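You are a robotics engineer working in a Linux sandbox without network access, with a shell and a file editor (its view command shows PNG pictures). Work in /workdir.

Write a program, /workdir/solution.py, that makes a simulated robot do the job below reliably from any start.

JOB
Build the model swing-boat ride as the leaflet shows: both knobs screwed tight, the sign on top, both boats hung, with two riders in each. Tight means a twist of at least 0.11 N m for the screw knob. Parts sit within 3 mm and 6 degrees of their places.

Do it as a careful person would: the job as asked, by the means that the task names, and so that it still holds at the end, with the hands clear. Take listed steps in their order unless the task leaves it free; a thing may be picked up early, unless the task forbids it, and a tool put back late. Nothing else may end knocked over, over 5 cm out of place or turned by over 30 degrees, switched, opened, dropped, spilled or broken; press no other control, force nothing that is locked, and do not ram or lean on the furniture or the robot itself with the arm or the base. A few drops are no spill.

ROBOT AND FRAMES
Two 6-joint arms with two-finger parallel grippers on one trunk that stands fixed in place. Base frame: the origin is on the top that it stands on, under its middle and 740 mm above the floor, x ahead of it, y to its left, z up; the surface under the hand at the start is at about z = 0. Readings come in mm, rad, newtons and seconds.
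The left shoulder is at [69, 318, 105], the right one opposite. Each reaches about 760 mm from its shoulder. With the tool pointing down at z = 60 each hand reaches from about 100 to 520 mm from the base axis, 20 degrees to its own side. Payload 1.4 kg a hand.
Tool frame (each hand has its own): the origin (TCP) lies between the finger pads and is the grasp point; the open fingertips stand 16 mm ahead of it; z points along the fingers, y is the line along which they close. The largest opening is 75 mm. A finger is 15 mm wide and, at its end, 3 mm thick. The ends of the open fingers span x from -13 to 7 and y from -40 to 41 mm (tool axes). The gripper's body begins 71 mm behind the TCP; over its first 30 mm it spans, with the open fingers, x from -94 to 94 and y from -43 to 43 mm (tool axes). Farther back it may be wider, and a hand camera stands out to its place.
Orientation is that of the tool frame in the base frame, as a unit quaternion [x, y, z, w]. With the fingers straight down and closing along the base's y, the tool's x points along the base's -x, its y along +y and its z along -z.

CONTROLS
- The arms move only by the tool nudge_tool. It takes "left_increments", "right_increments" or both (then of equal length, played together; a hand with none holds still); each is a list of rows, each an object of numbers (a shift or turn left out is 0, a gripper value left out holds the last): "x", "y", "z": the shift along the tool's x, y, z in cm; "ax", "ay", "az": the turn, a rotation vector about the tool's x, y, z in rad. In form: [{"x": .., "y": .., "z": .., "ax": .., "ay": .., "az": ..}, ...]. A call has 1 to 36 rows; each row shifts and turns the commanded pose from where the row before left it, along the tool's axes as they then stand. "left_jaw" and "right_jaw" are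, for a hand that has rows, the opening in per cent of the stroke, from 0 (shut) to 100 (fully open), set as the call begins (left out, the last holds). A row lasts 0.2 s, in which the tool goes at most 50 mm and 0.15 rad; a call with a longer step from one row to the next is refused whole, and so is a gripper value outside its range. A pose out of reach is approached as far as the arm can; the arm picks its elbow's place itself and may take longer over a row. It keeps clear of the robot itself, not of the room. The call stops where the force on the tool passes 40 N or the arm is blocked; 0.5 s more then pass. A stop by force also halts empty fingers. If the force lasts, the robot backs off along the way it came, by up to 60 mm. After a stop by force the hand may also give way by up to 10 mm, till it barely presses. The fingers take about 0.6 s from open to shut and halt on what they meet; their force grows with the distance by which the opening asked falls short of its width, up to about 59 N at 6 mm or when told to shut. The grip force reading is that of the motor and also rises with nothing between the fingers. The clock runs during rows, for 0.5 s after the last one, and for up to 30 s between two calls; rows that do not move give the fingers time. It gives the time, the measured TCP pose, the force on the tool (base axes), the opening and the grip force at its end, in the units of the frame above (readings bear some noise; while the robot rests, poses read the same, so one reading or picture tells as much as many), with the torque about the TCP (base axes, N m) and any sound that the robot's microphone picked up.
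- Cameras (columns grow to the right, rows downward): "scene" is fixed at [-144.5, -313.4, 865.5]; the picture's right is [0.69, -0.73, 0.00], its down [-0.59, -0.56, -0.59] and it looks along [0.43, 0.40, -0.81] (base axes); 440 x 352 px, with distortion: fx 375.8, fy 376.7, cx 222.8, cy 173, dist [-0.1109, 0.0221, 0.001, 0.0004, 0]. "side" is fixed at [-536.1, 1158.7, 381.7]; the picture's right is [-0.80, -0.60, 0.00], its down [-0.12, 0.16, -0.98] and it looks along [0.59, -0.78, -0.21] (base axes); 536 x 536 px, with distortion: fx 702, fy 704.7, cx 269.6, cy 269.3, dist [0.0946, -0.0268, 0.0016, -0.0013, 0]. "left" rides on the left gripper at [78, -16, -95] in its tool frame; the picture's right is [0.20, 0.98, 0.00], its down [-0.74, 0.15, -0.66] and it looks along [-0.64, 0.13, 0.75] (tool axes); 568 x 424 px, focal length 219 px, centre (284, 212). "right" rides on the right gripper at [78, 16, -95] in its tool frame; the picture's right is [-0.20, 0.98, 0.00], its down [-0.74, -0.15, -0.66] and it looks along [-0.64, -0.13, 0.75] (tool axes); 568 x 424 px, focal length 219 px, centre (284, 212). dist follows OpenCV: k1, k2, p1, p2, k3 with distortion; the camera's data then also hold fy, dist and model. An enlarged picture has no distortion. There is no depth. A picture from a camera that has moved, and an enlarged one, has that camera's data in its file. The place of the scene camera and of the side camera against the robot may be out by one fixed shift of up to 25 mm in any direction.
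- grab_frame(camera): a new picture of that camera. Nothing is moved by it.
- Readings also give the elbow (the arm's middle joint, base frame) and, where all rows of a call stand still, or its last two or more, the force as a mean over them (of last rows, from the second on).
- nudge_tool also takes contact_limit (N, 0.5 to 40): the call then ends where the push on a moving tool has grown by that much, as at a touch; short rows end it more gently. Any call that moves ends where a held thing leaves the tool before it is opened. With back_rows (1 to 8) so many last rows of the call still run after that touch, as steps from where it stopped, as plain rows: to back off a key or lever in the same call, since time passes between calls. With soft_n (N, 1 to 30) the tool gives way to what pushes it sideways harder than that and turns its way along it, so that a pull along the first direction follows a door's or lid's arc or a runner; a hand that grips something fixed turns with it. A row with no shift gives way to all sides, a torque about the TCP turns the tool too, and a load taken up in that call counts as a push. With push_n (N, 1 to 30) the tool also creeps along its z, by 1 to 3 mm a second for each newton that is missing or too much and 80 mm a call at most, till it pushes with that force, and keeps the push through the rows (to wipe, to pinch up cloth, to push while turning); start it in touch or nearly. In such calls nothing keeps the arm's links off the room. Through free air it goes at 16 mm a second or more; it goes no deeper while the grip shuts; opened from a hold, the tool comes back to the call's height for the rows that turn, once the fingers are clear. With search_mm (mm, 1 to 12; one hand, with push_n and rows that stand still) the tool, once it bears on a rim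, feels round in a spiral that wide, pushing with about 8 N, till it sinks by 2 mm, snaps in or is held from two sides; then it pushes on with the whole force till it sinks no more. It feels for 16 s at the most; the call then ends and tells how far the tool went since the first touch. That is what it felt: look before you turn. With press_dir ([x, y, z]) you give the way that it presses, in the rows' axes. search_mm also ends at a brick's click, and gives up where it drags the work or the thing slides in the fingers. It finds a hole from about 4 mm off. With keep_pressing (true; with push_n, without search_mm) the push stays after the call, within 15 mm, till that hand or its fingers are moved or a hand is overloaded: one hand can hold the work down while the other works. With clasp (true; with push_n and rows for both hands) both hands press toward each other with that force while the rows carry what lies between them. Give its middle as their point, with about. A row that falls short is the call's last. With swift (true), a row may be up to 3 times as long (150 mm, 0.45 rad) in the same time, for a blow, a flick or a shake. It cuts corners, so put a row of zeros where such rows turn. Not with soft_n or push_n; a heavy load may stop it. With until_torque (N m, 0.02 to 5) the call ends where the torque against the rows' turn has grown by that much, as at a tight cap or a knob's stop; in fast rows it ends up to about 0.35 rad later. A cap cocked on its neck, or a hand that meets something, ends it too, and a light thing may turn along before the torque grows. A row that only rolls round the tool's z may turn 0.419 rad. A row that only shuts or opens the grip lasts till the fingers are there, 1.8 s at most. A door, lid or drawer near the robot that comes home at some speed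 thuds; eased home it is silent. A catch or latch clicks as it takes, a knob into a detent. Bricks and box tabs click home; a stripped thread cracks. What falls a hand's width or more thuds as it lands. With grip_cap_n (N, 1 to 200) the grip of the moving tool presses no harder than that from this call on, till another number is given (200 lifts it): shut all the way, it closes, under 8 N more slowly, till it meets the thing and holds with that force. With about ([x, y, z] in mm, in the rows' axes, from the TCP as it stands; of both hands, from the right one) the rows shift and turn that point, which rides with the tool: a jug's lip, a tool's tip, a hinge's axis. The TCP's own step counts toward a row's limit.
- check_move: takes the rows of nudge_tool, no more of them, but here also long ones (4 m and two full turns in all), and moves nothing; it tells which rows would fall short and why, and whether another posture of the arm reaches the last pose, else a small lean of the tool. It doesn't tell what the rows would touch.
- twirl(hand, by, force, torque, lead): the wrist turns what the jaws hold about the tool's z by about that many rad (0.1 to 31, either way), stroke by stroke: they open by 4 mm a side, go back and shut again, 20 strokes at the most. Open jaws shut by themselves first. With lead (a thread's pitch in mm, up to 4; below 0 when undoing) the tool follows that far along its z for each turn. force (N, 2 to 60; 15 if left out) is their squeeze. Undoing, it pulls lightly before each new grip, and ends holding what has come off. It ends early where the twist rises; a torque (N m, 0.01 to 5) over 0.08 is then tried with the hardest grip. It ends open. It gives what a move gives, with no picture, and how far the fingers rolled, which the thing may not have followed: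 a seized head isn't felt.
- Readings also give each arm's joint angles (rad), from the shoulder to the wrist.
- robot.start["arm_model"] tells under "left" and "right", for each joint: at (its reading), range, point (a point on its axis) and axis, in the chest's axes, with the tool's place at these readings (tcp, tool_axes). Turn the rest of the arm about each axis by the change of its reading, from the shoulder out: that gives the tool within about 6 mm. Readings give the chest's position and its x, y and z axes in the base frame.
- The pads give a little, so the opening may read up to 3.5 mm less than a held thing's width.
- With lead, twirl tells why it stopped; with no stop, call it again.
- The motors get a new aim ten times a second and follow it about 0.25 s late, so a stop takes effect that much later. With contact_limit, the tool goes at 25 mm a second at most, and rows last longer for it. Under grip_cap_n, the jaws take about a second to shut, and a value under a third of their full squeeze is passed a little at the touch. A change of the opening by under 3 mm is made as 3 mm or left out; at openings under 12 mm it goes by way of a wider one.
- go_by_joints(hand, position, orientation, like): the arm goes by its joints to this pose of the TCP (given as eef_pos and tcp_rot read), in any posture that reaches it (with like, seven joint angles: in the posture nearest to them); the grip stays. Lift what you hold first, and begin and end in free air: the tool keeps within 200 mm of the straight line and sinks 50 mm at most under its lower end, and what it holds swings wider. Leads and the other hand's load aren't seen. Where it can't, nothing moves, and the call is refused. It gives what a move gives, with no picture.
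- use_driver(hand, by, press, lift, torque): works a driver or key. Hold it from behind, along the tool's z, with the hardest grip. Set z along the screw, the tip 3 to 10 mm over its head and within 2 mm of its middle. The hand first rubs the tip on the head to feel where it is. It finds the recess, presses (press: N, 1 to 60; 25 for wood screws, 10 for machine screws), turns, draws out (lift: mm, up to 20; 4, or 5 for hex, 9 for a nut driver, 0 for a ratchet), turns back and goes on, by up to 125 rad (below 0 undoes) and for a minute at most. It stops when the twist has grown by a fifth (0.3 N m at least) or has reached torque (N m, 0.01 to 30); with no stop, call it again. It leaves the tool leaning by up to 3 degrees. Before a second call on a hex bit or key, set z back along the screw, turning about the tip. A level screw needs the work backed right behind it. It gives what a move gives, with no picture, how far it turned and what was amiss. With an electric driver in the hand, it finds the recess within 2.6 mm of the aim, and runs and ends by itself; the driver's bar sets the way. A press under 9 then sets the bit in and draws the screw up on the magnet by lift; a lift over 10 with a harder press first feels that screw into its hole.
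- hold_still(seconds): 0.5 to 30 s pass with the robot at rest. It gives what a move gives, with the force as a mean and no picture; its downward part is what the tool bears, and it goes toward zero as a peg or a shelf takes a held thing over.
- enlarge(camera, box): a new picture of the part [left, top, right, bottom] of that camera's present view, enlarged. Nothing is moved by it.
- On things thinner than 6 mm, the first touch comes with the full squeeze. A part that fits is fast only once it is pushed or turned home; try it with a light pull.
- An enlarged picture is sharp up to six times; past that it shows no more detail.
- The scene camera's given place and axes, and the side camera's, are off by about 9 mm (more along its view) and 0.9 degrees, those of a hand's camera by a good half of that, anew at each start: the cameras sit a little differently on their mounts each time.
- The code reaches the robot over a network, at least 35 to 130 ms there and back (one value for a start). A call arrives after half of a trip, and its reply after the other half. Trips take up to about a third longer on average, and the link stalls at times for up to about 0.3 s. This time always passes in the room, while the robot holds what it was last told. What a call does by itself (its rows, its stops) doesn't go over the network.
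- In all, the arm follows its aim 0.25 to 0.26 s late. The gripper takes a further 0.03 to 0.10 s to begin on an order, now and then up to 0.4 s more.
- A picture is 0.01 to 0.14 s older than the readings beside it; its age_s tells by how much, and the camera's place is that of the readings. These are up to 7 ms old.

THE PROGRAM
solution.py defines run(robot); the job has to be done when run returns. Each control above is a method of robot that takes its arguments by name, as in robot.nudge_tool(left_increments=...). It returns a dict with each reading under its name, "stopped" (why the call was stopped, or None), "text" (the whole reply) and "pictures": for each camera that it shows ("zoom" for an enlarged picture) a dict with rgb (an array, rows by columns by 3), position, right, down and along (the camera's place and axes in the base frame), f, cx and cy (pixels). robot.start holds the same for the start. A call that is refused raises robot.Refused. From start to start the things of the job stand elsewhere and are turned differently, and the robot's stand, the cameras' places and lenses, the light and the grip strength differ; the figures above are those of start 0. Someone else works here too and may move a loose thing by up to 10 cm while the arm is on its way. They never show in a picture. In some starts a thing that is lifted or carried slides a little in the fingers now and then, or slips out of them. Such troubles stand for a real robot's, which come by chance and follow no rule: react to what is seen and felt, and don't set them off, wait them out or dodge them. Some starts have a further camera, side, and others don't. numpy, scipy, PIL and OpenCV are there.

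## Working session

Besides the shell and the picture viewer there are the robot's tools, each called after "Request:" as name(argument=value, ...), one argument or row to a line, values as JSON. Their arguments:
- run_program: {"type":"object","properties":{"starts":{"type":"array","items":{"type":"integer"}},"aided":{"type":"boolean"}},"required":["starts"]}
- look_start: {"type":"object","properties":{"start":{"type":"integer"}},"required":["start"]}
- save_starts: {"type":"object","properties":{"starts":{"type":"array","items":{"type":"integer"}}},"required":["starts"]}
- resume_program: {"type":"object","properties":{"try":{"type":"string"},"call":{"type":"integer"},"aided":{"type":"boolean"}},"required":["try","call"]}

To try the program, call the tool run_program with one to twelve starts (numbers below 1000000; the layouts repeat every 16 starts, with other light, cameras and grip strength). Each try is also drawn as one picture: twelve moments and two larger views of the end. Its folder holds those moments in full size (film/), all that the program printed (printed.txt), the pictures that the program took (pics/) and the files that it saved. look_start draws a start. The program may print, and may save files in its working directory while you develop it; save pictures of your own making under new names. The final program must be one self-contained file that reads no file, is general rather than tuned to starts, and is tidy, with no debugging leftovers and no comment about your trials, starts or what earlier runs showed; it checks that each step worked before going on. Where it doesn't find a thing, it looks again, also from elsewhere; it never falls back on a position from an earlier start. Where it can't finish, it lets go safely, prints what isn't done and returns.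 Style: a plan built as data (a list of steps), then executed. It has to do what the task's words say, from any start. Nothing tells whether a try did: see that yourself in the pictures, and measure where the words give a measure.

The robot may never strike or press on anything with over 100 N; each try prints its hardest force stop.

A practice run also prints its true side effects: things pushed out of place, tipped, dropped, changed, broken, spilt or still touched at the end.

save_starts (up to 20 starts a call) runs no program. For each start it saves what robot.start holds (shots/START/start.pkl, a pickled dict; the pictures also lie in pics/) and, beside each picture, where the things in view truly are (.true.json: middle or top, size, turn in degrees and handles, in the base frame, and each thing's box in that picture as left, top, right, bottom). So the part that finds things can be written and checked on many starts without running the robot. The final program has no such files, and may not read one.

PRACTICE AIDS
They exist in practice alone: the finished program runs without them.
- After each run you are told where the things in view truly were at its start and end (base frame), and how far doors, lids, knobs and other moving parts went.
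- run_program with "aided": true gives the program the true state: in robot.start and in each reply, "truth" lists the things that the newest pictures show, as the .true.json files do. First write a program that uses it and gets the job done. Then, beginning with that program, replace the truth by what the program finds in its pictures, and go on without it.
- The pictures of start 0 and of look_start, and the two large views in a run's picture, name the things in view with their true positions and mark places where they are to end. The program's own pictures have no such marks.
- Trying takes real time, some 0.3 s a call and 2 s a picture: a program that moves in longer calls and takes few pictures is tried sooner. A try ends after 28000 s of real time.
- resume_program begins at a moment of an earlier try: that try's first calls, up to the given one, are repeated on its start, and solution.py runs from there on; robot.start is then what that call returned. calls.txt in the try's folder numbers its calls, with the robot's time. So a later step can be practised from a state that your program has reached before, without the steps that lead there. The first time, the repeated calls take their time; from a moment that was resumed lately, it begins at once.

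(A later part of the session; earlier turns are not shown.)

View /workdir/runs/071_start7009/film.png

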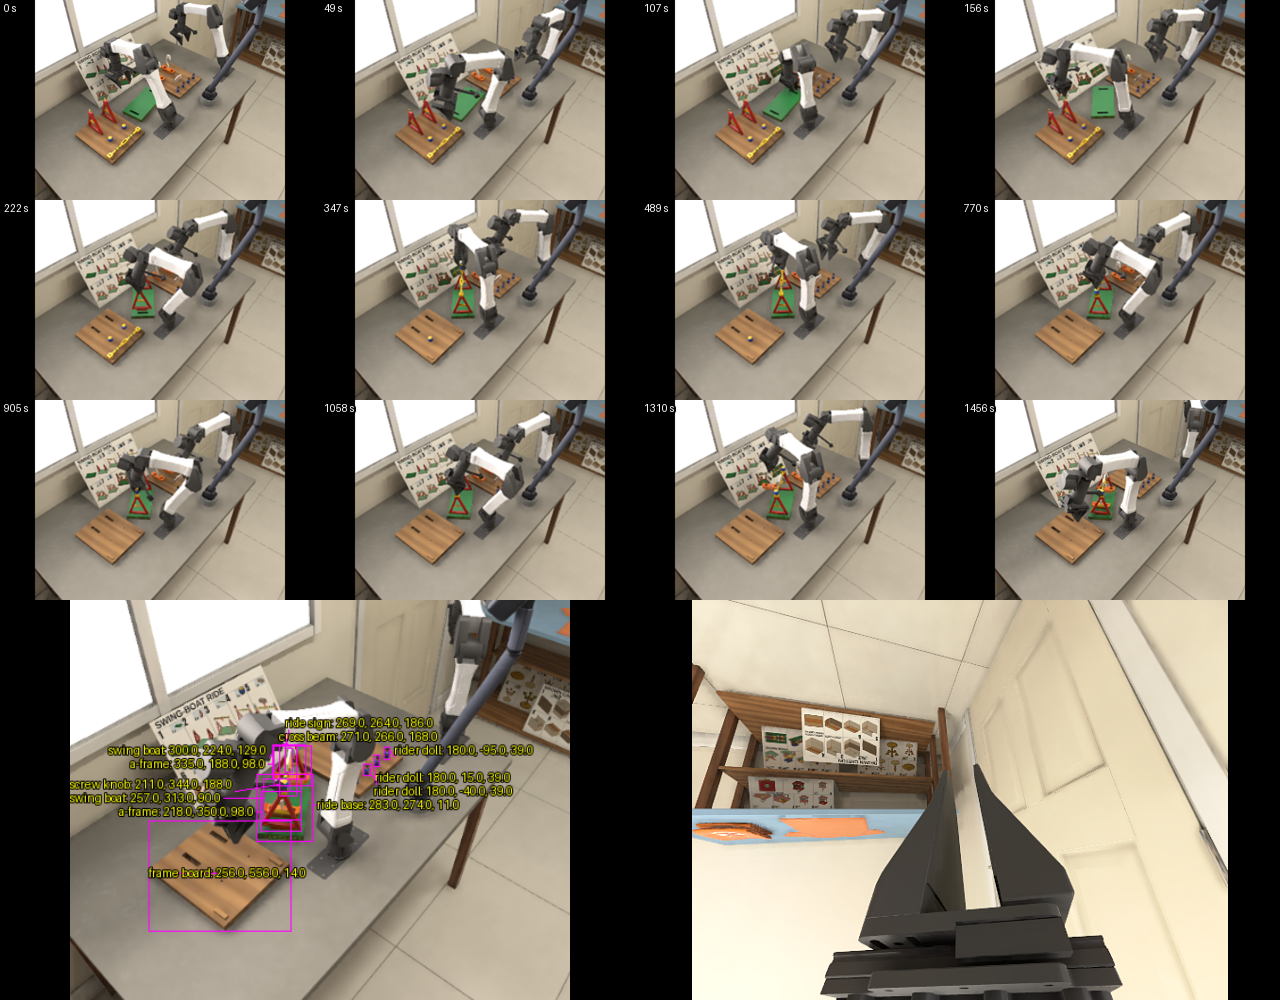

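```bash
cd /workdir; tail -170 runs/071_start7009/calls.txt | cut -c1-170 | head -150; ls runs/071_start7009/pics | tail -20
```

```text
677 1221.7 s enlarge
678 1221.9 s grab_frame
679 1223.1 s nudge_tool
680 1226.1 s nudge_tool
681 1226.2 s grab_frame
682 1226.3 s enlarge
683 1234.8 s nudge_tool
684 1236.0 s nudge_tool
685 1242.3 s nudge_tool
686 1243.7 s nudge_tool
687 1243.8 s grab_frame
688 1244.1 s grab_frame
689 1244.1 s enlarge
690 1244.2 s enlarge
691 1247.5 s nudge_tool
692 1247.6 s grab_frame
693 1247.7 s enlarge
694 1247.8 s enlarge
695 1251.5 s nudge_tool
696 1257.9 s nudge_tool
697 1258.9 s nudge_tool
698 1265.5 s nudge_tool
699 1265.6 s grab_frame
700 1265.7 s enlarge
701 1265.8 s enlarge
702 1267.3 s nudge_tool
703 1268.5 s nudge_tool
704 1271.1 s nudge_tool
705 1271.2 s grab_frame
706 1271.3 s enlarge
707 1271.4 s enlarge
708 1277.8 s nudge_tool
709 1279.2 s nudge_tool
710 1286.5 s nudge_tool
711 1287.7 s nudge_tool
712 1289.0 s nudge_tool
713 1289.1 s grab_frame
714 1289.2 s enlarge
715 1290.7 s nudge_tool
716 1290.7 s grab_frame
717 1290.8 s enlarge
718 1291.7 s nudge_tool
719 1292.7 s nudge_tool
720 1292.8 s enlarge
721 1294.2 s nudge_tool
722 1296.6 s nudge_tool
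723 1296.7 s grab_frame
724 1296.8 s enlarge
725 1303.3 s nudge_tool
726 1304.5 s nudge_tool
727 1309.7 s nudge_tool
728 1311.1 s nudge_tool
729 1311.2 s grab_frame
730 1311.4 s grab_frame
731 1311.5 s enlarge
732 1311.6 s enlarge
733 1313.7 s nudge_tool
734 1313.8 s grab_frame
735 1313.9 s enlarge
736 1314.0 s enlarge
737 1316.1 s nudge_tool
738 1316.2 s grab_frame
739 1316.3 s enlarge
740 1316.4 s enlarge
741 1317.8 s nudge_tool
742 1318.8 s nudge_tool
743 1318.8 s enlarge
744 1318.9 s enlarge
745 1320.1 s nudge_tool
746 1321.1 s nudge_tool
747 1323.7 s nudge_tool
748 1323.8 s grab_frame
749 1323.9 s enlarge
750 1324.0 s enlarge
751 1335.8 s nudge_tool
752 1337.0 s nudge_tool
753 1338.0 s nudge_tool
754 1341.5 s nudge_tool
755 1342.5 s nudge_tool
756 1343.3 s nudge_tool
757 1343.4 s grab_frame
758 1343.5 s enlarge
759 1345.0 s nudge_tool
760 1345.0 s grab_frame
761 1345.2 s enlarge
762 1346.0 s nudge_tool
763 1347.0 s nudge_tool
764 1347.1 s enlarge
765 1347.2 s grab_frame
766 1348.3 s nudge_tool
767 1350.7 s nudge_tool
768 1350.8 s grab_frame
769 1350.8 s enlarge
770 1355.0 s nudge_tool
771 1356.2 s nudge_tool
772 1356.3 s grab_frame
773 1356.4 s enlarge
774 1358.5 s nudge_tool
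775 1358.5 s enlarge
776 1359.8 s nudge_tool
777 1360.8 s nudge_tool
778 1361.8 s nudge_tool
779 1364.3 s nudge_tool
780 1364.4 s grab_frame
781 1370.2 s nudge_tool
782 1371.8 s nudge_tool
783 1378.2 s nudge_tool
784 1379.8 s nudge_tool
785 1380.8 s nudge_tool
786 1380.8 s grab_frame
787 1381.0 s enlarge
788 1382.0 s nudge_tool
789 1383.4 s nudge_tool
790 1383.5 s enlarge
791 1384.5 s nudge_tool
792 1384.6 s grab_frame
793 1384.7 s enlarge
794 1385.8 s nudge_tool
795 1388.2 s nudge_tool
796 1388.2 s grab_frame
797 1388.3 s enlarge
798 1396.6 s nudge_tool
799 1397.6 s nudge_tool
800 1398.8 s nudge_tool
801 1404.7 s nudge_tool
802 1406.1 s nudge_tool
803 1406.2 s grab_frame
804 1406.3 s grab_frame
805 1406.7 s enlarge
806 1406.8 s enlarge
807 1408.8 s nudge_tool
808 1408.9 s grab_frame
809 1409.0 s enlarge
810 1409.1 s enlarge
811 1411.1 s nudge_tool
812 1411.2 s enlarge
813 1411.3 s enlarge
814 1412.7 s nudge_tool
815 1413.5 s nudge_tool
816 1414.2 s nudge_tool
817 1415.2 s nudge_tool
818 1416.2 s nudge_tool
819 1417.0 s nudge_tool
820 1418.1 s nudge_tool
821 1418.9 s nudge_tool
822 1419.9 s nudge_tool
823 1420.0 s grab_frame
824 1420.1 s enlarge
825 1420.2 s enlarge
826 1421.7 s nudge_tool
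884_zoom.json
884_zoom.png
888_left.json
888_left.png
889_zoom.json
889_zoom.png
890_zoom.json
890_zoom.png
891_left.json
891_left.png
892_zoom.json
892_zoom.png
893_zoom.json
893_zoom.png
894_left.json
894_left.png
897_left.json
897_left.png
900_left.json
900_left.png
```

```bash
cd /workdir; tail -24 runs/071_start7009/calls.txt; ls runs/071_start7009/pics | grep png | tail -40 | tr '\n' ' '; cat dev/g.py; cat runs/071_start7009/pics/900_left.json | head -30
```

```text
823 1420.0 s grab_frame
824 1420.1 s enlarge
825 1420.2 s enlarge
826 1421.7 s nudge_tool
827 1423.0 s nudge_tool
828 1425.6 s nudge_tool
829 1425.7 s grab_frame
830 1425.8 s enlarge
831 1425.9 s enlarge
832 1426.6 s grab_frame
833 1426.8 s enlarge
834 1426.8 s enlarge
835 1427.4 s grab_frame
836 1429.8 s nudge_tool
837 1431.2 s nudge_tool
838 1431.3 s grab_frame
839 1433.5 s nudge_tool
840 1435.7 s nudge_tool
841 1435.9 s grab_frame
842 1442.4 s nudge_tool
843 1443.6 s nudge_tool
844 1449.0 s nudge_tool
845 1450.4 s nudge_tool
846 1456.0 s hold_still
815_right.png 816_zoom.png 818_right.png 819_zoom.png 822_zoom.png 823_right.png 826_right.png 827_zoom.png 830_right.png 831_zoom.png 833_zoom.png 838_right.png 845_left.png 846_zoom.png 849_zoom.png 851_left.png 852_zoom.png 855_left.png 856_zoom.png 862_left.png 863_right.png 864_zoom.png 865_zoom.png 867_left.png 868_zoom.png 869_zoom.png 871_zoom.png 872_zoom.png 882_left.png 883_zoom.png 884_zoom.png 888_left.png 889_zoom.png 890_zoom.png 891_left.png 892_zoom.png 893_zoom.png 894_left.png 897_left.png 900_left.png import sys,glob,numpy as np;sys.path.insert(0,'/workdir/dev');import lp
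from PIL import Image
fs=[f for a in sys.argv[3:] for f in sorted(glob.glob(a))]
ims=[np.array(Image.open(f).convert('RGB')) for f in fs]
lp.grid(ims,int(sys.argv[1]),float(sys.argv[2]),[f.split('/')[-1] for f in fs])
{"position": [163.0, 151.0, 295.0], "right": [-0.716, 0.6331, -0.2942], "down": [0.3116, 0.6669, 0.6769], "along": [0.6246, 0.393, -0.6748], "f": 219.2, "cx": 284.0, "cy": 212.0, "age_s": 0.048}
```

```bash
cd /workdir/dev; P=../runs/071_start7009/pics; python3 g.py 4 0.62 $P/862_left.png $P/863_right.png $P/864_zoom.png $P/865_zoom.png $P/867_left.png $P/868_zoom.png $P/869_zoom.png $P/871_zoom.png $P/872_zoom.png $P/882_left.png $P/883_zoom.png $P/884_zoom.png $P/888_left.png $P/889_zoom.png $P/890_zoom.png $P/891_left.png
```

```text
(no output)
```

View /tmp/m.png

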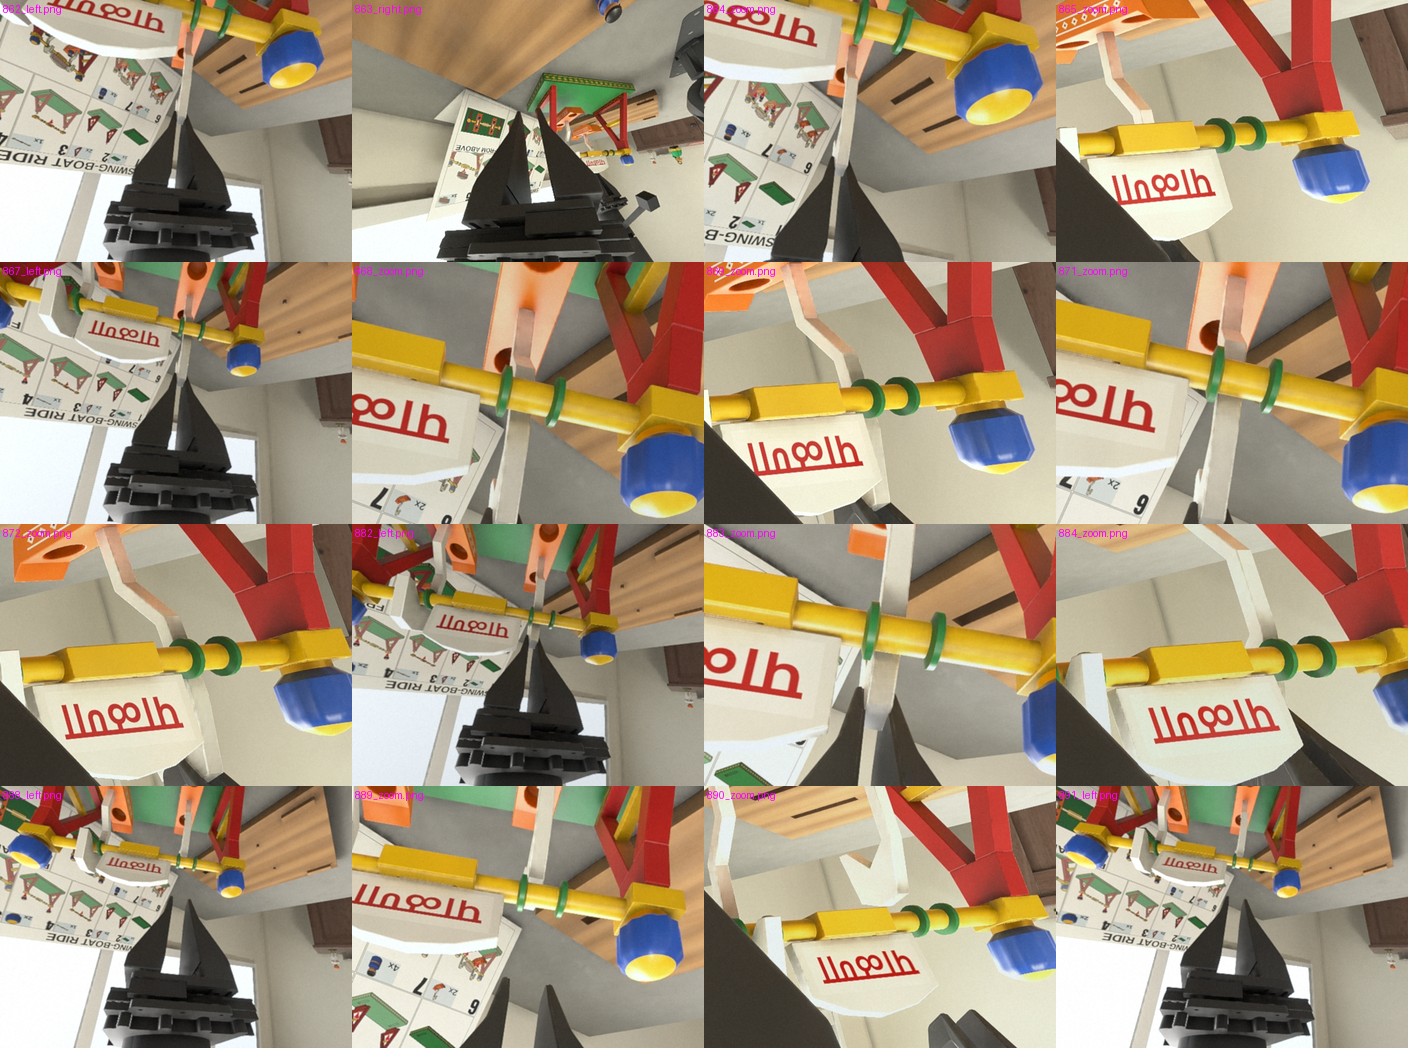

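```bash
cd /workdir/dev; P=../runs/071_start7009/pics; python3 g.py 3 0.85 $P/855_left.png $P/856_zoom.png $P/862_left.png $P/864_zoom.png $P/867_left.png $P/869_zoom.png $P/872_zoom.png $P/882_left.png $P/884_zoom.png; for f in 862_left 867_left 868_zoom 871_zoom 882_left 888_left 863_right 869_zoom; do echo $f; cat $P/$f.json; echo; done
```

```text
862_left
{"position": [226.0, 278.9, 251.9], "right": [-0.654, 0.7481, -0.1121], "down": [0.1362, 0.2622, 0.9554], "along": [0.7441, 0.6095, -0.2733], "f": 219.2, "cx": 284.0, "cy": 212.0, "age_s": 0.042}
867_left
{"position": [187.6, 252.3, 247.3], "right": [-0.6506, 0.7484, -0.1287], "down": [0.0752, 0.2321, 0.9698], "along": [0.7556, 0.6212, -0.2074], "f": 219.2, "cx": 284.0, "cy": 212.0, "age_s": 0.055}
868_zoom
{"position": [187.6, 252.3, 247.3], "right": [-0.6506, 0.7484, -0.1287], "down": [0.0753, 0.2321, 0.9697], "along": [0.7557, 0.6212, -0.2074], "f": 558.4, "cx": 224.1, "cy": 482.0, "age_s": 0.045}
871_zoom
{"position": [173.5, 238.0, 246.9], "right": [-0.6607, 0.7358, -0.1485], "down": [0.0236, 0.2181, 0.9756], "along": [0.7503, 0.6411, -0.1614], "f": 635.4, "cx": 226.0, "cy": 484.4, "age_s": 0.036}
882_left
{"position": [163.3, 234.9, 229.8], "right": [-0.6528, 0.7457, -0.1334], "down": [0.0777, 0.2411, 0.9674], "along": [0.7535, 0.6212, -0.2153], "f": 219.2, "cx": 284.0, "cy": 212.0, "age_s": 0.052}
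888_left
{"position": [145.8, 223.7, 270.1], "right": [-0.6485, 0.7507, -0.1266], "down": [0.1197, 0.2648, 0.9568], "along": [0.7518, 0.6054, -0.2616], "f": 219.2, "cx": 284.0, "cy": 212.0, "age_s": 0.052}
863_right
{"position": [192.9, -76.0, 204.5], "right": [-0.7589, 0.6428, 0.1041], "down": [0.3015, 0.2052, 0.9312], "along": [0.5772, 0.738, -0.3496], "f": 219.2, "cx": 284.0, "cy": 212.0, "age_s": 0.033}
869_zoom
{"position": [192.9, -76.0, 204.4], "right": [-0.7592, 0.6425, 0.1041], "down": [0.3016, 0.2055, 0.9311], "along": [0.5768, 0.7382, -0.3498], "f": 1309.3, "cx": -489.4, "cy": 6.0, "age_s": 0.043}
```

View /tmp/m.png

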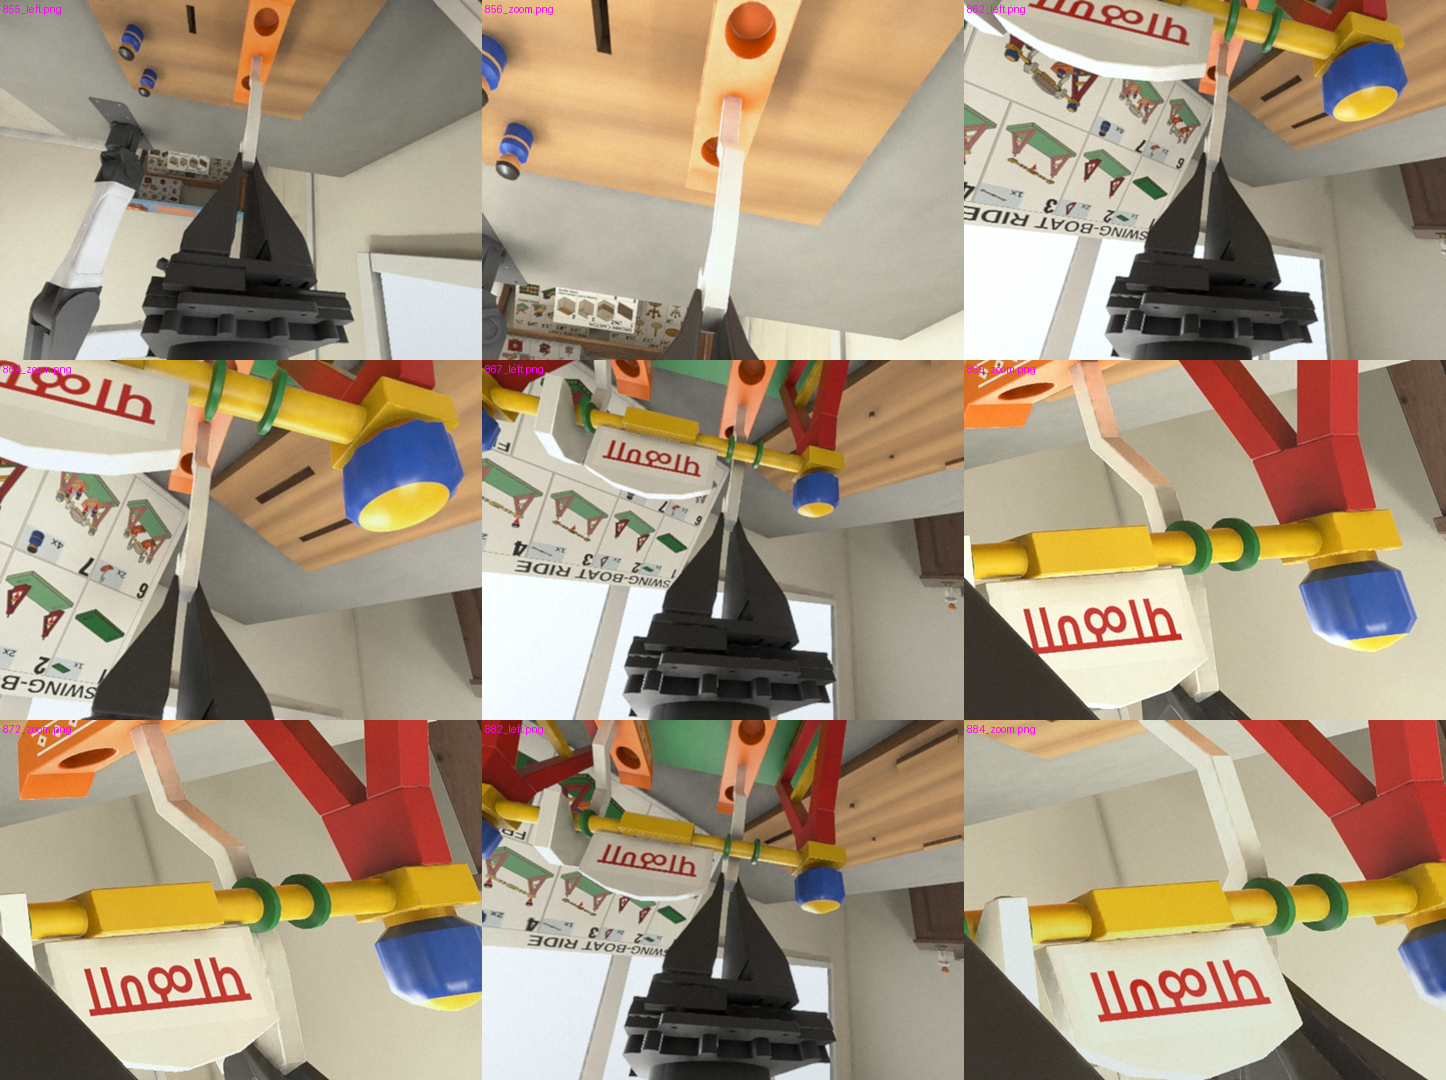

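```bash
cd /workdir/dev; cat p4_parts.py p6_arm.py p8_act.py; sed -n 1,60p p7_plan.py
```

```text
# ---------------------------------------------------------------- the kit and the gripper (mm)

BASE_TOP, BOARD_TOP = 22.0, 20.0
SLOT_X, TENON_DEPTH = 100.0, 14.0
SHOULDER, STUD_TOP, PITCH, BEAM_HALF = 135.0, 156.0, 1.0, 6.0
TAB_DEPTH, HANGER_X, PIVOT = 11.0, 50.0, 107.0
DECK, SEAT_Y, SEAT_DEPTH, RIDER_RADIUS = 21.8, 29.0, 12.0, 8.8
BEAM_AXIS = BASE_TOP + SHOULDER + BEAM_HALF
SIDES = (-1, 1)
LYING = shift(z=17.7) @ spin(Y, 96)


def mirrored(half_outline):
    return [(side * a, up) for side in SIDES for a, up in half_outline]


def kit_shapes():
    frame = [slab(mirrored([(56.3, 0), (52, 11.8)]), 0, 5.8, "red"),
             slab(mirrored([(14.3, 112), (11.8, SHOULDER)]), 0, 5.8, "red"),
             box((-5.8, 5.8), (-30, 30), (-TENON_DEPTH, 0), "tenon"),
             box((-3.7, 3.7), (-26, 26), (56.3, 64), "yellow"),
             lathe([(3, SHOULDER), (3, STUD_TOP - 1), (2, STUD_TOP)], "brass", count=12)]
    frame += [slab([(s * 52, 11.8), (s * 40.5, 11.8), (s * 2.8, 112), (s * 14.3, 112)], 0, 5.8, "red") for s in SIDES]
    beam = [box((-20, 20), (-9, 9), (-BEAM_HALF, BEAM_HALF), "yellow")]
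    beam += [box((s * 88.2, s * 112), (-11, 11), (-BEAM_HALF, BEAM_HALF), "yellow") for s in SIDES]
    beam += [lathe([(5, s * 20), (5, s * 88.2)], "yellow", 0) for s in SIDES]
    beam += [lathe([(7.8, s * x - 0.9), (7.8, s * x + 0.9)], "green", 0) for s in SIDES for x in (41.2, 59.2)]
    boat = [slab(mirrored([(28.2, 0), (43.9, 9), (49.1, DECK)]), 0, 14.8, "orange")]
    boat += [slab([(s * 43, DECK), (s * 49.1, DECK), (s * 51.8, 28.5)], 0, 14.8, "orange") for s in SIDES]
    boat += [slab(piece, 0, 3.8, "white") for piece in (
        [(-3, DECK), (3, DECK), (3, 48.7), (-3, 51.2)], [(3, 48.7), (-3, 51.2), (12, 71), (18.2, 69)],
        [(12, 71), (18.2, 69), (18.2, 103.5), (12, 103.5)],
        [(18.2, 103.5), (12, 103.5), (0, 117.2), (0, 135.4), (12.1, 131.4)],
        [(-17.9, 103.5), (-11, 103.5), (0, 117.2), (0, 135.4), (-12.1, 131.4)])]
    knob = [lathe([(12.9, 6.7), (13.1, 11.4), (13.1, 20.3), (10.1, 24.8)], "blue"),
            lathe([(10.1, 24.8), (5.5, 27.4), (1, 28.4)], "yellow"), lathe([(9, 0), (9, 6.7)], "brass")]
    rider = [lathe([(8.8, 0), (8.8, 12.2)], "blue"), lathe([(8.8, 12.2), (8.8, 14.2)], "belt"),
             lathe([(8.8, 14.2), (8.8, 19.4), (3.6, 23.5)], "blue"), lathe([(4, 23.5), (7, 28), (7, 33)], "skin"),
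             lathe([(7.5, 33), (7.5, 36), (4, 38.5), (1, 39)], "dark")]
    sign = [slab(mirrored([(34, 0), (34, 26), (17.9, 32.9)]) + [(0, 36)], 1, 3, "white"),
            box((-12, 12), (-3, 3), (-TAB_DEPTH, 0), "tenon")]
    return {
        "board": Shape([box((-120, 120), (-140, 140), (0, BOARD_TOP), "wood")]),
        "base": Shape([box((-125, 125), (-65, 65), (0, BASE_TOP), "lawn")],
                      [(0, oblong(6.35, 30.5) + [s * SLOT_X, 0], BASE_TOP) for s in SIDES]),
        "frame": Shape(frame),
        "beam": Shape(beam, [(0, oblong(12.6, 3.6), BEAM_HALF)]
                      + [(k + 1, circle(3.7, 16) + [s * SLOT_X, 0], BEAM_HALF) for k, s in enumerate(SIDES)]),
        "boat": Shape(boat, [(0, circle(9.5) + [0, s * SEAT_Y], DECK) for s in SIDES]),
        "knob": Shape(knob), "rider": Shape(rider), "sign": Shape(sign),
    }


def finger_shape(side):
    """One finger, its pad at y = 0. A cut gives z, then x, inner y and outer y at its two edges."""
    cuts = [(15.8, -3.9, 0, 2, 6.1, 0, 2.7), (12, -8.4, 0, 4.4, 6.4, -0.2, 3.5),
            (-10.6, -28.2, 0.7, 6.1, 6.4, 0.6, 7.4), (-23.7, -42, 1.6, 10.1, 6.7, 1.4, 12.4),
            (-46.6, -77.4, 5, 14, 6.8, 2.7, 21.9), (-55, -95, 5, 28, 7, 3, 27), (-62, -95, 5, 28, 7, 3, 27)]
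    rings = [[(x, side * y, cut[0]) for x, *ys in (cut[1:4], cut[4:]) for y in ys] for cut in cuts]
    return Shape([Solid(a + b, "finger" if a[0][2] > -40 else "steel") for a, b in zip(rings, rings[1:])], spacing=2)


def palm_shape():
    motor = Solid([(x - 44.5, y, z) for x, y in circle(33, 12) for z in (-87, -200)], "steel")
    return Shape([box((-94, 8), (-45, 45), (-90, -60), "steel"), motor,
                  box((-20, 65), (-25, 25), (-134, -112), "steel")], spacing=8)


def camera_shape():
    return Shape([box((-20, 20), (-20, 20), (-34, -1), "steel")], spacing=8)


# ---------------------------------------------------------------- the arms

STROKE = 75.0
OFFSET_DOUBT = np.radians([2.5, 0.6, 0.7, 2.5, 1.3, 1.4])
SLACK = np.radians([0.14, 0.03, 0.0, 0.03, 0.075, 0.055])
SAG = np.radians([0, 0.2, -0.05, 0.33, 0.7, 0]) / 100
FRICTION = np.radians([0.27, 0.6, 0.5, 0.5, 0.4, 0.37])
STIFFNESS = 1000 * np.array([80, 80, 80, 12, 10, 10])
GRIPPER_MIDDLE = (-40, 0, -90)
ELBOW_LIMIT = np.radians(152)
PARKED = {"left": (80, 280, 250, 30), "right": (-60, 300, 250, 30)}
ROW_KEYS = ("x", "y", "z", "ax", "ay", "az")


class Arm:
    """An arm's readings, its last command, and where its tool truly is by the errors learnt from pictures."""

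    def __init__(self, world, name, start):
        self.world, self.name = world, name
        self.kin = Kinematics(start["arm_model"][name], start["chest position"])
        self.kin.high[2] = min(self.kin.high[2], ELBOW_LIMIT)
        self.mount = Body(world, "mount", None, None, pose(self.kin.points[0]), spread(10, 6, 4, 0.4, 1.2))
        self.offsets, self.stray = world.grow(OFFSET_DOUBT), world.grow(np.zeros(6))
        self.q, self.slack, self.band = None, np.zeros(6), FRICTION
        self.cache, self.viewed, self.held, self.grip = (None, None), np.eye(4), None, None
        self.fingers = [Body(world, "finger", finger_shape(side), self, np.eye(4), spread()) for side in SIDES]
        self.read(start)
        self.command = self.aim = self.q
        lens = start["pictures"][name]
        mounted = inverse(self.kin.forward(self.q)[0]) @ camera_pose(lens)
        self.camera = Body(world, "camera", camera_shape(), self, mounted, spread(4, 4, 9, 0.6, 0.6, 0.6))
        self.camera.gains = np.ones(3)
        self.lens = Picture(lens, self.camera)
        self.palm = Body(world, "palm", palm_shape(), self, np.eye(4), spread())
        self.parked = self.posted(*PARKED[name])

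    def read(self, reply):
        T = pose(reply[self.name + "_eef_pos"], Rotation.from_quat(reply[self.name + "_tcp_rot"]).as_matrix())
        q = self.kin.solve(T)
        if q is None:
            q = np.array(reply[self.name + "_joint angles"])[JOINTS]
        if self.q is not None and abs(q - self.q).max() > 0.002:
            self.slack = np.clip(self.slack - (q - self.q), -SLACK, SLACK)
            self.forget(0.08, min(0.9, np.exp(-4 * abs(q - self.q).max())))
        self.q, self.width = q, reply[self.name + "_gripper_width"]
        for finger, side in zip(self.fingers, SIDES):
            finger.local = shift(y=side * self.width / 2)

    @contextlib.contextmanager
    def supposing(self, q):
        """Within this, the arm counts as standing in another posture."""
        actual, self.q = self.q, q
        try:
            yield
        finally:
            self.q = actual

    def forget(self, degrees, kept=0.0):
        """Lets the joints' passing errors fade; new ones of this size take their place."""
        world, slots = self.world, self.stray
        world.state[slots] *= kept
        world.doubt[slots, :] *= kept
        world.doubt[:, slots] *= kept
        world.doubt[slots, slots] += np.eye(6) * np.radians(degrees) ** 2 * (1 - kept ** 2)

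    def error(self, q):
        """True less read joint angles, leaving out what passes."""
        return self.world.state[self.offsets] - SAG * self.kin.jacobian(q, None, GRIPPER_MIDDLE)[2]

    def frames(self):
        errors = self.world.state[self.mount.slots.start:self.stray.stop]
        key = self.q.tobytes() + errors.tobytes() + self.mount.local.tobytes()
        if self.cache[0] != key:
            self.cache = key, self.chain(self.q, self.slack + self.world.state[self.stray])
        return self.cache[1]

    def chain(self, q, passing=0.0):
        """True tool pose, joint axes and joint points at these readings."""
        T, axes, points = self.kin.forward(q + self.error(q) + passing)
        M = self.mount.pose @ shift(*-self.kin.points[0])
        return M @ T, axes @ M[:3, :3].T, apply(M, points)

    @property
    def pose(self):
        return self.frames()[0]

    def motions(self):
        _, axes, points = self.frames()
        G = self.mount.motions()
        G[:, self.offsets] = G[:, self.stray] = np.vstack([np.cross(points, axes).T, axes.T])
        return G

    def carrier(self):
        return self

    def joints_for(self, T):
        """Readings at which the tool truly stands at T; None out of reach."""
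        q = self.kin.solve(pose(self.kin.points[0]) @ inverse(self.mount.pose) @ T)
        return None if q is None else q - self.error(q)

    def joints_near(self, T):
        """The same for a pose close by, where the errors just seen still hold."""
        there, here = self.joints_for(T), self.joints_for(self.pose)
        if there is None or here is None:
            raise Setback(f"the {self.name} arm is out of reach")
        return self.q + there - here

    def lead(self, force, point):
        """How far the command has to lead the soft joints for a point riding on the tool to push with this force."""
        return force @ self.kin.jacobian(self.q, None, apply(inverse(self.pose), point))[:3] / STIFFNESS

    def rows(self, commands):
        """Rows of nudge_tool that lead the command through these joint angles."""
        rows = []
        for q in np.clip(commands, self.kin.low + 0.012, self.kin.high - 0.012):
            A, B = self.kin.forward(self.command)[0], self.kin.forward(q)[0]
            way, self.command = gap(A, B), q
            count = int(max(np.linalg.norm(way[:3]) / 48, np.linalg.norm(way[3:]) / 0.145)) + 1
            for k in range(count):
                step = inverse(between(A, B, k / count)) @ between(A, B, (k + 1) / count)
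                rows.append(dict(zip(ROW_KEYS, np.r_[step[:3, 3] / 10, turn_of(step)].tolist())))
        return rows

    def balls(self, q):
        """Centres and radii of balls that cover the arm (first rows) and the gripper (last four)."""
        T, axes, points = self.kin.forward(q)
        joints = np.vstack([points[0] * [1, 1, 0], points[1:4], apply(T, self.kin.wrist)])
        links = [np.linspace(a, b, count, endpoint=False) for a, b, count in zip(joints, joints[1:], (2, 6, 6, 2))]
        gripper = apply(T, [(-44, 0, -150), (-44, 0, -80), (-8, 0, -18), (88, 0, -112)])
        return np.vstack([*links, joints[-1] - 65 * axes[4], gripper]), np.r_[50, 50, [36] * 15, 38, 76, 64, 36]

    def berth(self, q):
        """Those balls, and two for the wrist's and the elbow's motors, as wide as the robot keeps its arms apart."""
        T, axes, points = self.kin.forward(q)
        forearm = unit(points[3] - points[2])
        motors = apply(T, self.kin.wrist) + 60 * axes[4], points[2] + 40 * forearm + 60 * np.cross(forearm, axes[1])
        return np.vstack([self.balls(q)[0], *motors]), np.r_[50, 50, [55] * 6, [66] * 8, 42, 65, 84, 60, 40, 62, 88]

    def posted(self, azimuth, radius, height, tilt, roll=0):
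        """A tool pose given round the arm's own base."""
        foot = pose(self.kin.points[0] * [1, 1, 0]) @ spin(Z, azimuth)
        return foot @ tool_pose((radius, 0, height), 0, tilt) @ spin(Z, roll)

    def levers(self, q):
        """About how far (mm) the hand goes for a radian of each joint."""
        return np.linalg.norm(self.kin.jacobian(q)[:3], axis=0) * 0.6 + 60


# ---------------------------------------------------------------- moving and looking

FULL_GRIP = 200
STANDING = spread(1, 1, 0.05, 0.02, 0.02, 1)


class Hands:
    """The robot's controls, wrapped so that every reply and picture goes into the world's state."""

    def __init__(self, robot):
        self.robot, self.world, self.shapes = robot, World(), kit_shapes()
        self.left, self.right = self.arms = [Arm(self.world, name, robot.start) for name in ("left", "right")]
        for kind, count in KIT.items():
            for _ in range(count):
                Body(self.world, kind, self.shapes[kind], None, np.eye(4), spread()).found = False
        self.elbow_room, self.surveyed = 15, False
        self.base = next(body for body in self.world.bodies if body.kind == "base")
        self.fixtures = [(Shape([box((-400, 900), (-1100, 1100), (-50, 0), "")], spacing=300), np.eye(4))]

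    def things(self, *kinds):
        return [body for body in self.world.bodies if body.found and body.kind in (kinds or self.shapes)]

    def missing(self):
        return [body for body in self.world.bodies if not body.found]

    def other(self, arm):
        return self.arms[arm is self.arms[0]]

    def space(self, arm, skip=(), parked=False):
        return Space(arm, self.other(arm), self.fixtures, skip, parked)

    def call(self, control, **arguments):
        try:
            reply = getattr(self.robot, control)(**arguments)
        except self.robot.Refused as refusal:
            for arm in self.arms:
                arm.command = arm.aim = arm.q
            raise Setback(f"a move was refused: {refusal}") from refusal
        for arm in self.arms:
            arm.read(reply)
        return reply

    def send(self, arm, commands, **options):
        """Leads the arm's command through these joint angles, a row each."""
        rows = arm.rows(commands)
        for first in range(0, len(rows), 36):
            reply = self.call("nudge_tool", **{arm.name + "_increments": rows[first:first + 36]}, **options)
            if reply["stopped"] or any("out of reach" in key for key in reply):
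                arm.command = arm.aim = arm.q
                self.elbow_room = min(self.elbow_room + 20 * ("other arm" in reply["text"]), 52)
                raise Setback(f"the {arm.name} arm stopped: {reply['stopped'] or 'out of reach'}")
        arm.aim = arm.q

    def follow(self, arm, postures, pace=30.0, free=True):
        """Goes through the postures at about `pace` mm a row; each joint's command leads by its friction."""
        commands, here, aim = [], arm.q, arm.q if free else arm.aim
        for q in postures:
            rates = [arm.kin.jacobian(p) @ (q - aim) for p in (aim, q, (aim + q) / 2)]
            far = max(max(np.linalg.norm(rate[:3]), 300 * np.linalg.norm(rate[3:])) for rate in rates)
            step = q - here
            way = np.sign(step) * (abs(step) > 0.001)
            commands += list(np.linspace(aim, q, int(far / pace) + 2)[1:] + way * arm.band)
            here = aim = q
        self.send(arm, commands)
        arm.aim, short = aim, (arm.command - way * arm.band - arm.q) * (abs(step) > 0.002)
        if free and abs(short).max() > 0.03:
            arm.command = arm.command - short
        elif free:
            arm.command = arm.command - 0.4 * short
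            arm.band = np.clip(arm.band + 0.1 * short * way * (abs(step) > 0.01), 0.3 * FRICTION, 2 * FRICTION)

    def glide(self, arm, T, pace=6.0, free=True):
        """Takes the tool straight to a pose nearby."""
        start, step = arm.pose, gap(arm.pose, T)
        count = int(max(np.linalg.norm(step[:3]) / 15, np.linalg.norm(step[3:]) / 0.1)) + 1
        self.follow(arm, [arm.joints_near(between(start, T, (k + 1) / count)) for k in range(count)], pace, free)

    def between_arms(self, arm, q):
        """The room left between the two arms if this one takes a posture."""
        other = self.other(arm)
        return between_balls(*arm.berth(q), *other.berth(other.q))

    def separate(self):
        """Where the arms stand too close together, draws one of them back the way that parts them best."""
        ways = [50 * unit(np.array(way)) for way in itertools.product((-1, 0, 1), repeat=3) if any(way)]
        for passed_over in (0, 0, 1, 2, 4, 8):
            if self.between_arms(self.left, self.left.q) > 5:
                return
            moves = [(arm, arm.joints_for(pose(way) @ arm.pose)) for arm in self.arms for way in ways]
            moves = sorted((move for move in moves if move[1] is not None), key=lambda move: -self.between_arms(*move))
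            free = ((arm, q) for arm, q in moves if self.space(arm, parked=True).passable(arm.q, q, arm.width, 2))
            for arm, q in itertools.islice(free, passed_over, passed_over + 1):
                with contextlib.suppress(Setback):
                    self.follow(arm, [q], 12)

    def travel(self, arm, T):
        self.separate()
        goal = arm.joints_for(T)
        if arm.kin.room(goal) < 0.015:
            raise Setback(f"the {arm.name} arm can't reach there")
        route = self.space(arm).route(goal, arm.width)
        before = ([arm.q] + route)[-2]
        near = 45 / max(abs(goal - before) @ arm.levers(goal), 45)
        if near < 1 or len(route) > 1:
            self.follow(arm, route[:-1] + [goal + (before - goal) * min(near, 0.9)])
        self.follow(arm, [goal], 12)

    def jaw(self, arm, opening, cap=FULL_GRIP):
        per_cent = float(np.clip(100 * opening / STROKE, 0, 100))
        self.send(arm, [arm.command], grip_cap_n=cap, **{arm.name + "_jaw": per_cent})

    def view(self, arm):
        arm.viewed = arm.pose
        return Picture(self.robot.grab_frame(camera=arm.name)["pictures"][arm.name], arm.camera)

    def zoom(self, arm, point, radius):
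        """An enlarged picture of a ball round a point."""
        seen, size = apply(inverse(arm.camera.pose), point), arm.lens.size
        half = size / size[1] * np.clip(radius * arm.lens.f / max(seen[2], 40), size[1] / 12, 150)
        middle = np.clip(arm.lens.project(seen), half, size - half)
        frame = np.r_[middle - half, middle + half].round().astype(int).tolist()
        return Picture(self.robot.enlarge(camera=arm.name, box=frame)["pictures"]["zoom"], arm.camera)

    def study(self, pictures, extra=()):
        """Updates the world from pictures; gives how well each thing in view matched."""
        return self.world.fit(pictures, self.things() + list(extra))


# ---------------------------------------------------------------- planning

MAST = np.linspace((0, 0, 0), (-90, 15, 300), 8), 45.0


class Setback(Exception):
    """A step did not work out; the message says how."""


# A family of grips: the point of the thing that the pads close on, `bite` mm ahead of the TCP; the tool's azimuths and
# tilts; the thing's width there, the openings for letting go and for taking; the height to come from; a merit; and
# the turn about the thing's y axis that gives the axes in which all this is told.
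Hold = collections.namedtuple("Hold", "point azimuths tilts bite width release opening hover merit lying",
                              defaults=[0, 0])
ALL_ROUND, ASLANT = range(0, 360, 10), range(-40, 41, 10)
HOLDS = {
    "base": [Hold((side * 115.7, 0, 17), (90, 270), range(-20, 41, 10), 11, 18.6, 27, 29, 35) for side in SIDES],
    "ride": [Hold((0, 0, BEAM_AXIS), (0, 180), ASLANT, 8, 18, 34, 40, 30)],
    "frame": [Hold((0, 0, 124), (0, 180), range(-30, 51, 5), 6, 27, 40, 46, 35),
              Hold((0, 0, 124), (90, 270), range(0, 51, 5), 6, 11.6, 26, 32, 35, -1)],
    "beam": [Hold((0, 0, 0), (0, 180), range(-35, 51, 5), bite, 18, 34, 40, 30, merit)
             for bite, merit in ((8, 0), (12, -2))],
    "awkward beam": [Hold((x, 0, 0), (0, 180), ASLANT, 12, 22 if x else 18, 36, 40, 30, -abs(x) / 50)
                     for x in (0, -SLOT_X, SLOT_X)],
    "knob": [Hold((0, 0, 15), ALL_ROUND, range(0, 46, 5), 8, 26, 38, 46, 32)],
    "sign": [Hold((0, 0, 20), (0, 180), range(-35, 56, 5), 4, 6, 26, 30, 36)],
    "boat": [Hold((0, 0, 128), (90, 270), range(-35, 66, 5), 10, 7.6, 15.5, 28, 30)],
    "hung boat": [Hold((0, y, z), (90, 270), range(-50, 66, 5), 12, 7.6, 17, 17, 18)
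                  for y, z in ((0, 129), (-12, 122))],
    "fallen boat": [hold for s in SIDES for hold in (
        Hold((-s * 108, 0, 0), (0, 180), ASLANT, 11, 36, 48, 50, 40, 0, s * 90),
        Hold((-s * 87, 15.1, 0), (0, 180), ASLANT, 11, 6.2, 20, 24, 40, 0, s * 90),
        Hold((-s * 40, 0, 0), (0, 180), ASLANT, 8, 6, 20, 24, 40, 0, s * 90),
        *(Hold((-s * 10.9, y, 9), (90, 270), ASLANT, 12, DECK, 34, 38, 40, -0.5, s * 90) for y in (-20, 20)))],
    "rider": [Hold((0, 0, 14), ALL_ROUND, range(-15, 16, 5), 11, 18, 27, 38, 42)],
}


class Grip:
    """One way to hold a thing; pose is the tool's in the thing's axes."""

    def __init__(self, hold, azimuth, tilt):
        axes = spin(Y, hold.lying)
        self.hold, self.point, self.azimuth, self.tilt = hold, apply(axes, hold.point), azimuth, tilt
        self.width, self.release, self.opening, self.hover = hold.width, hold.release, hold.opening, hold.hover
        self.pose = axes @ tool_pose(hold.point, azimuth, tilt) @ shift(z=-hold.bite)
        self.merit = hold.merit - abs(tilt) / 70


def grips_for(holds):
    return [Grip(hold, azimuth, tilt) for hold in holds for azimuth in hold.azimuths for tilt in hold.tilts]


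def fallen(thing):
    return thing.kind == "boat" and lean(thing.pose) > 35


def between_balls(centres, radii, other_centres, other_radii):
```

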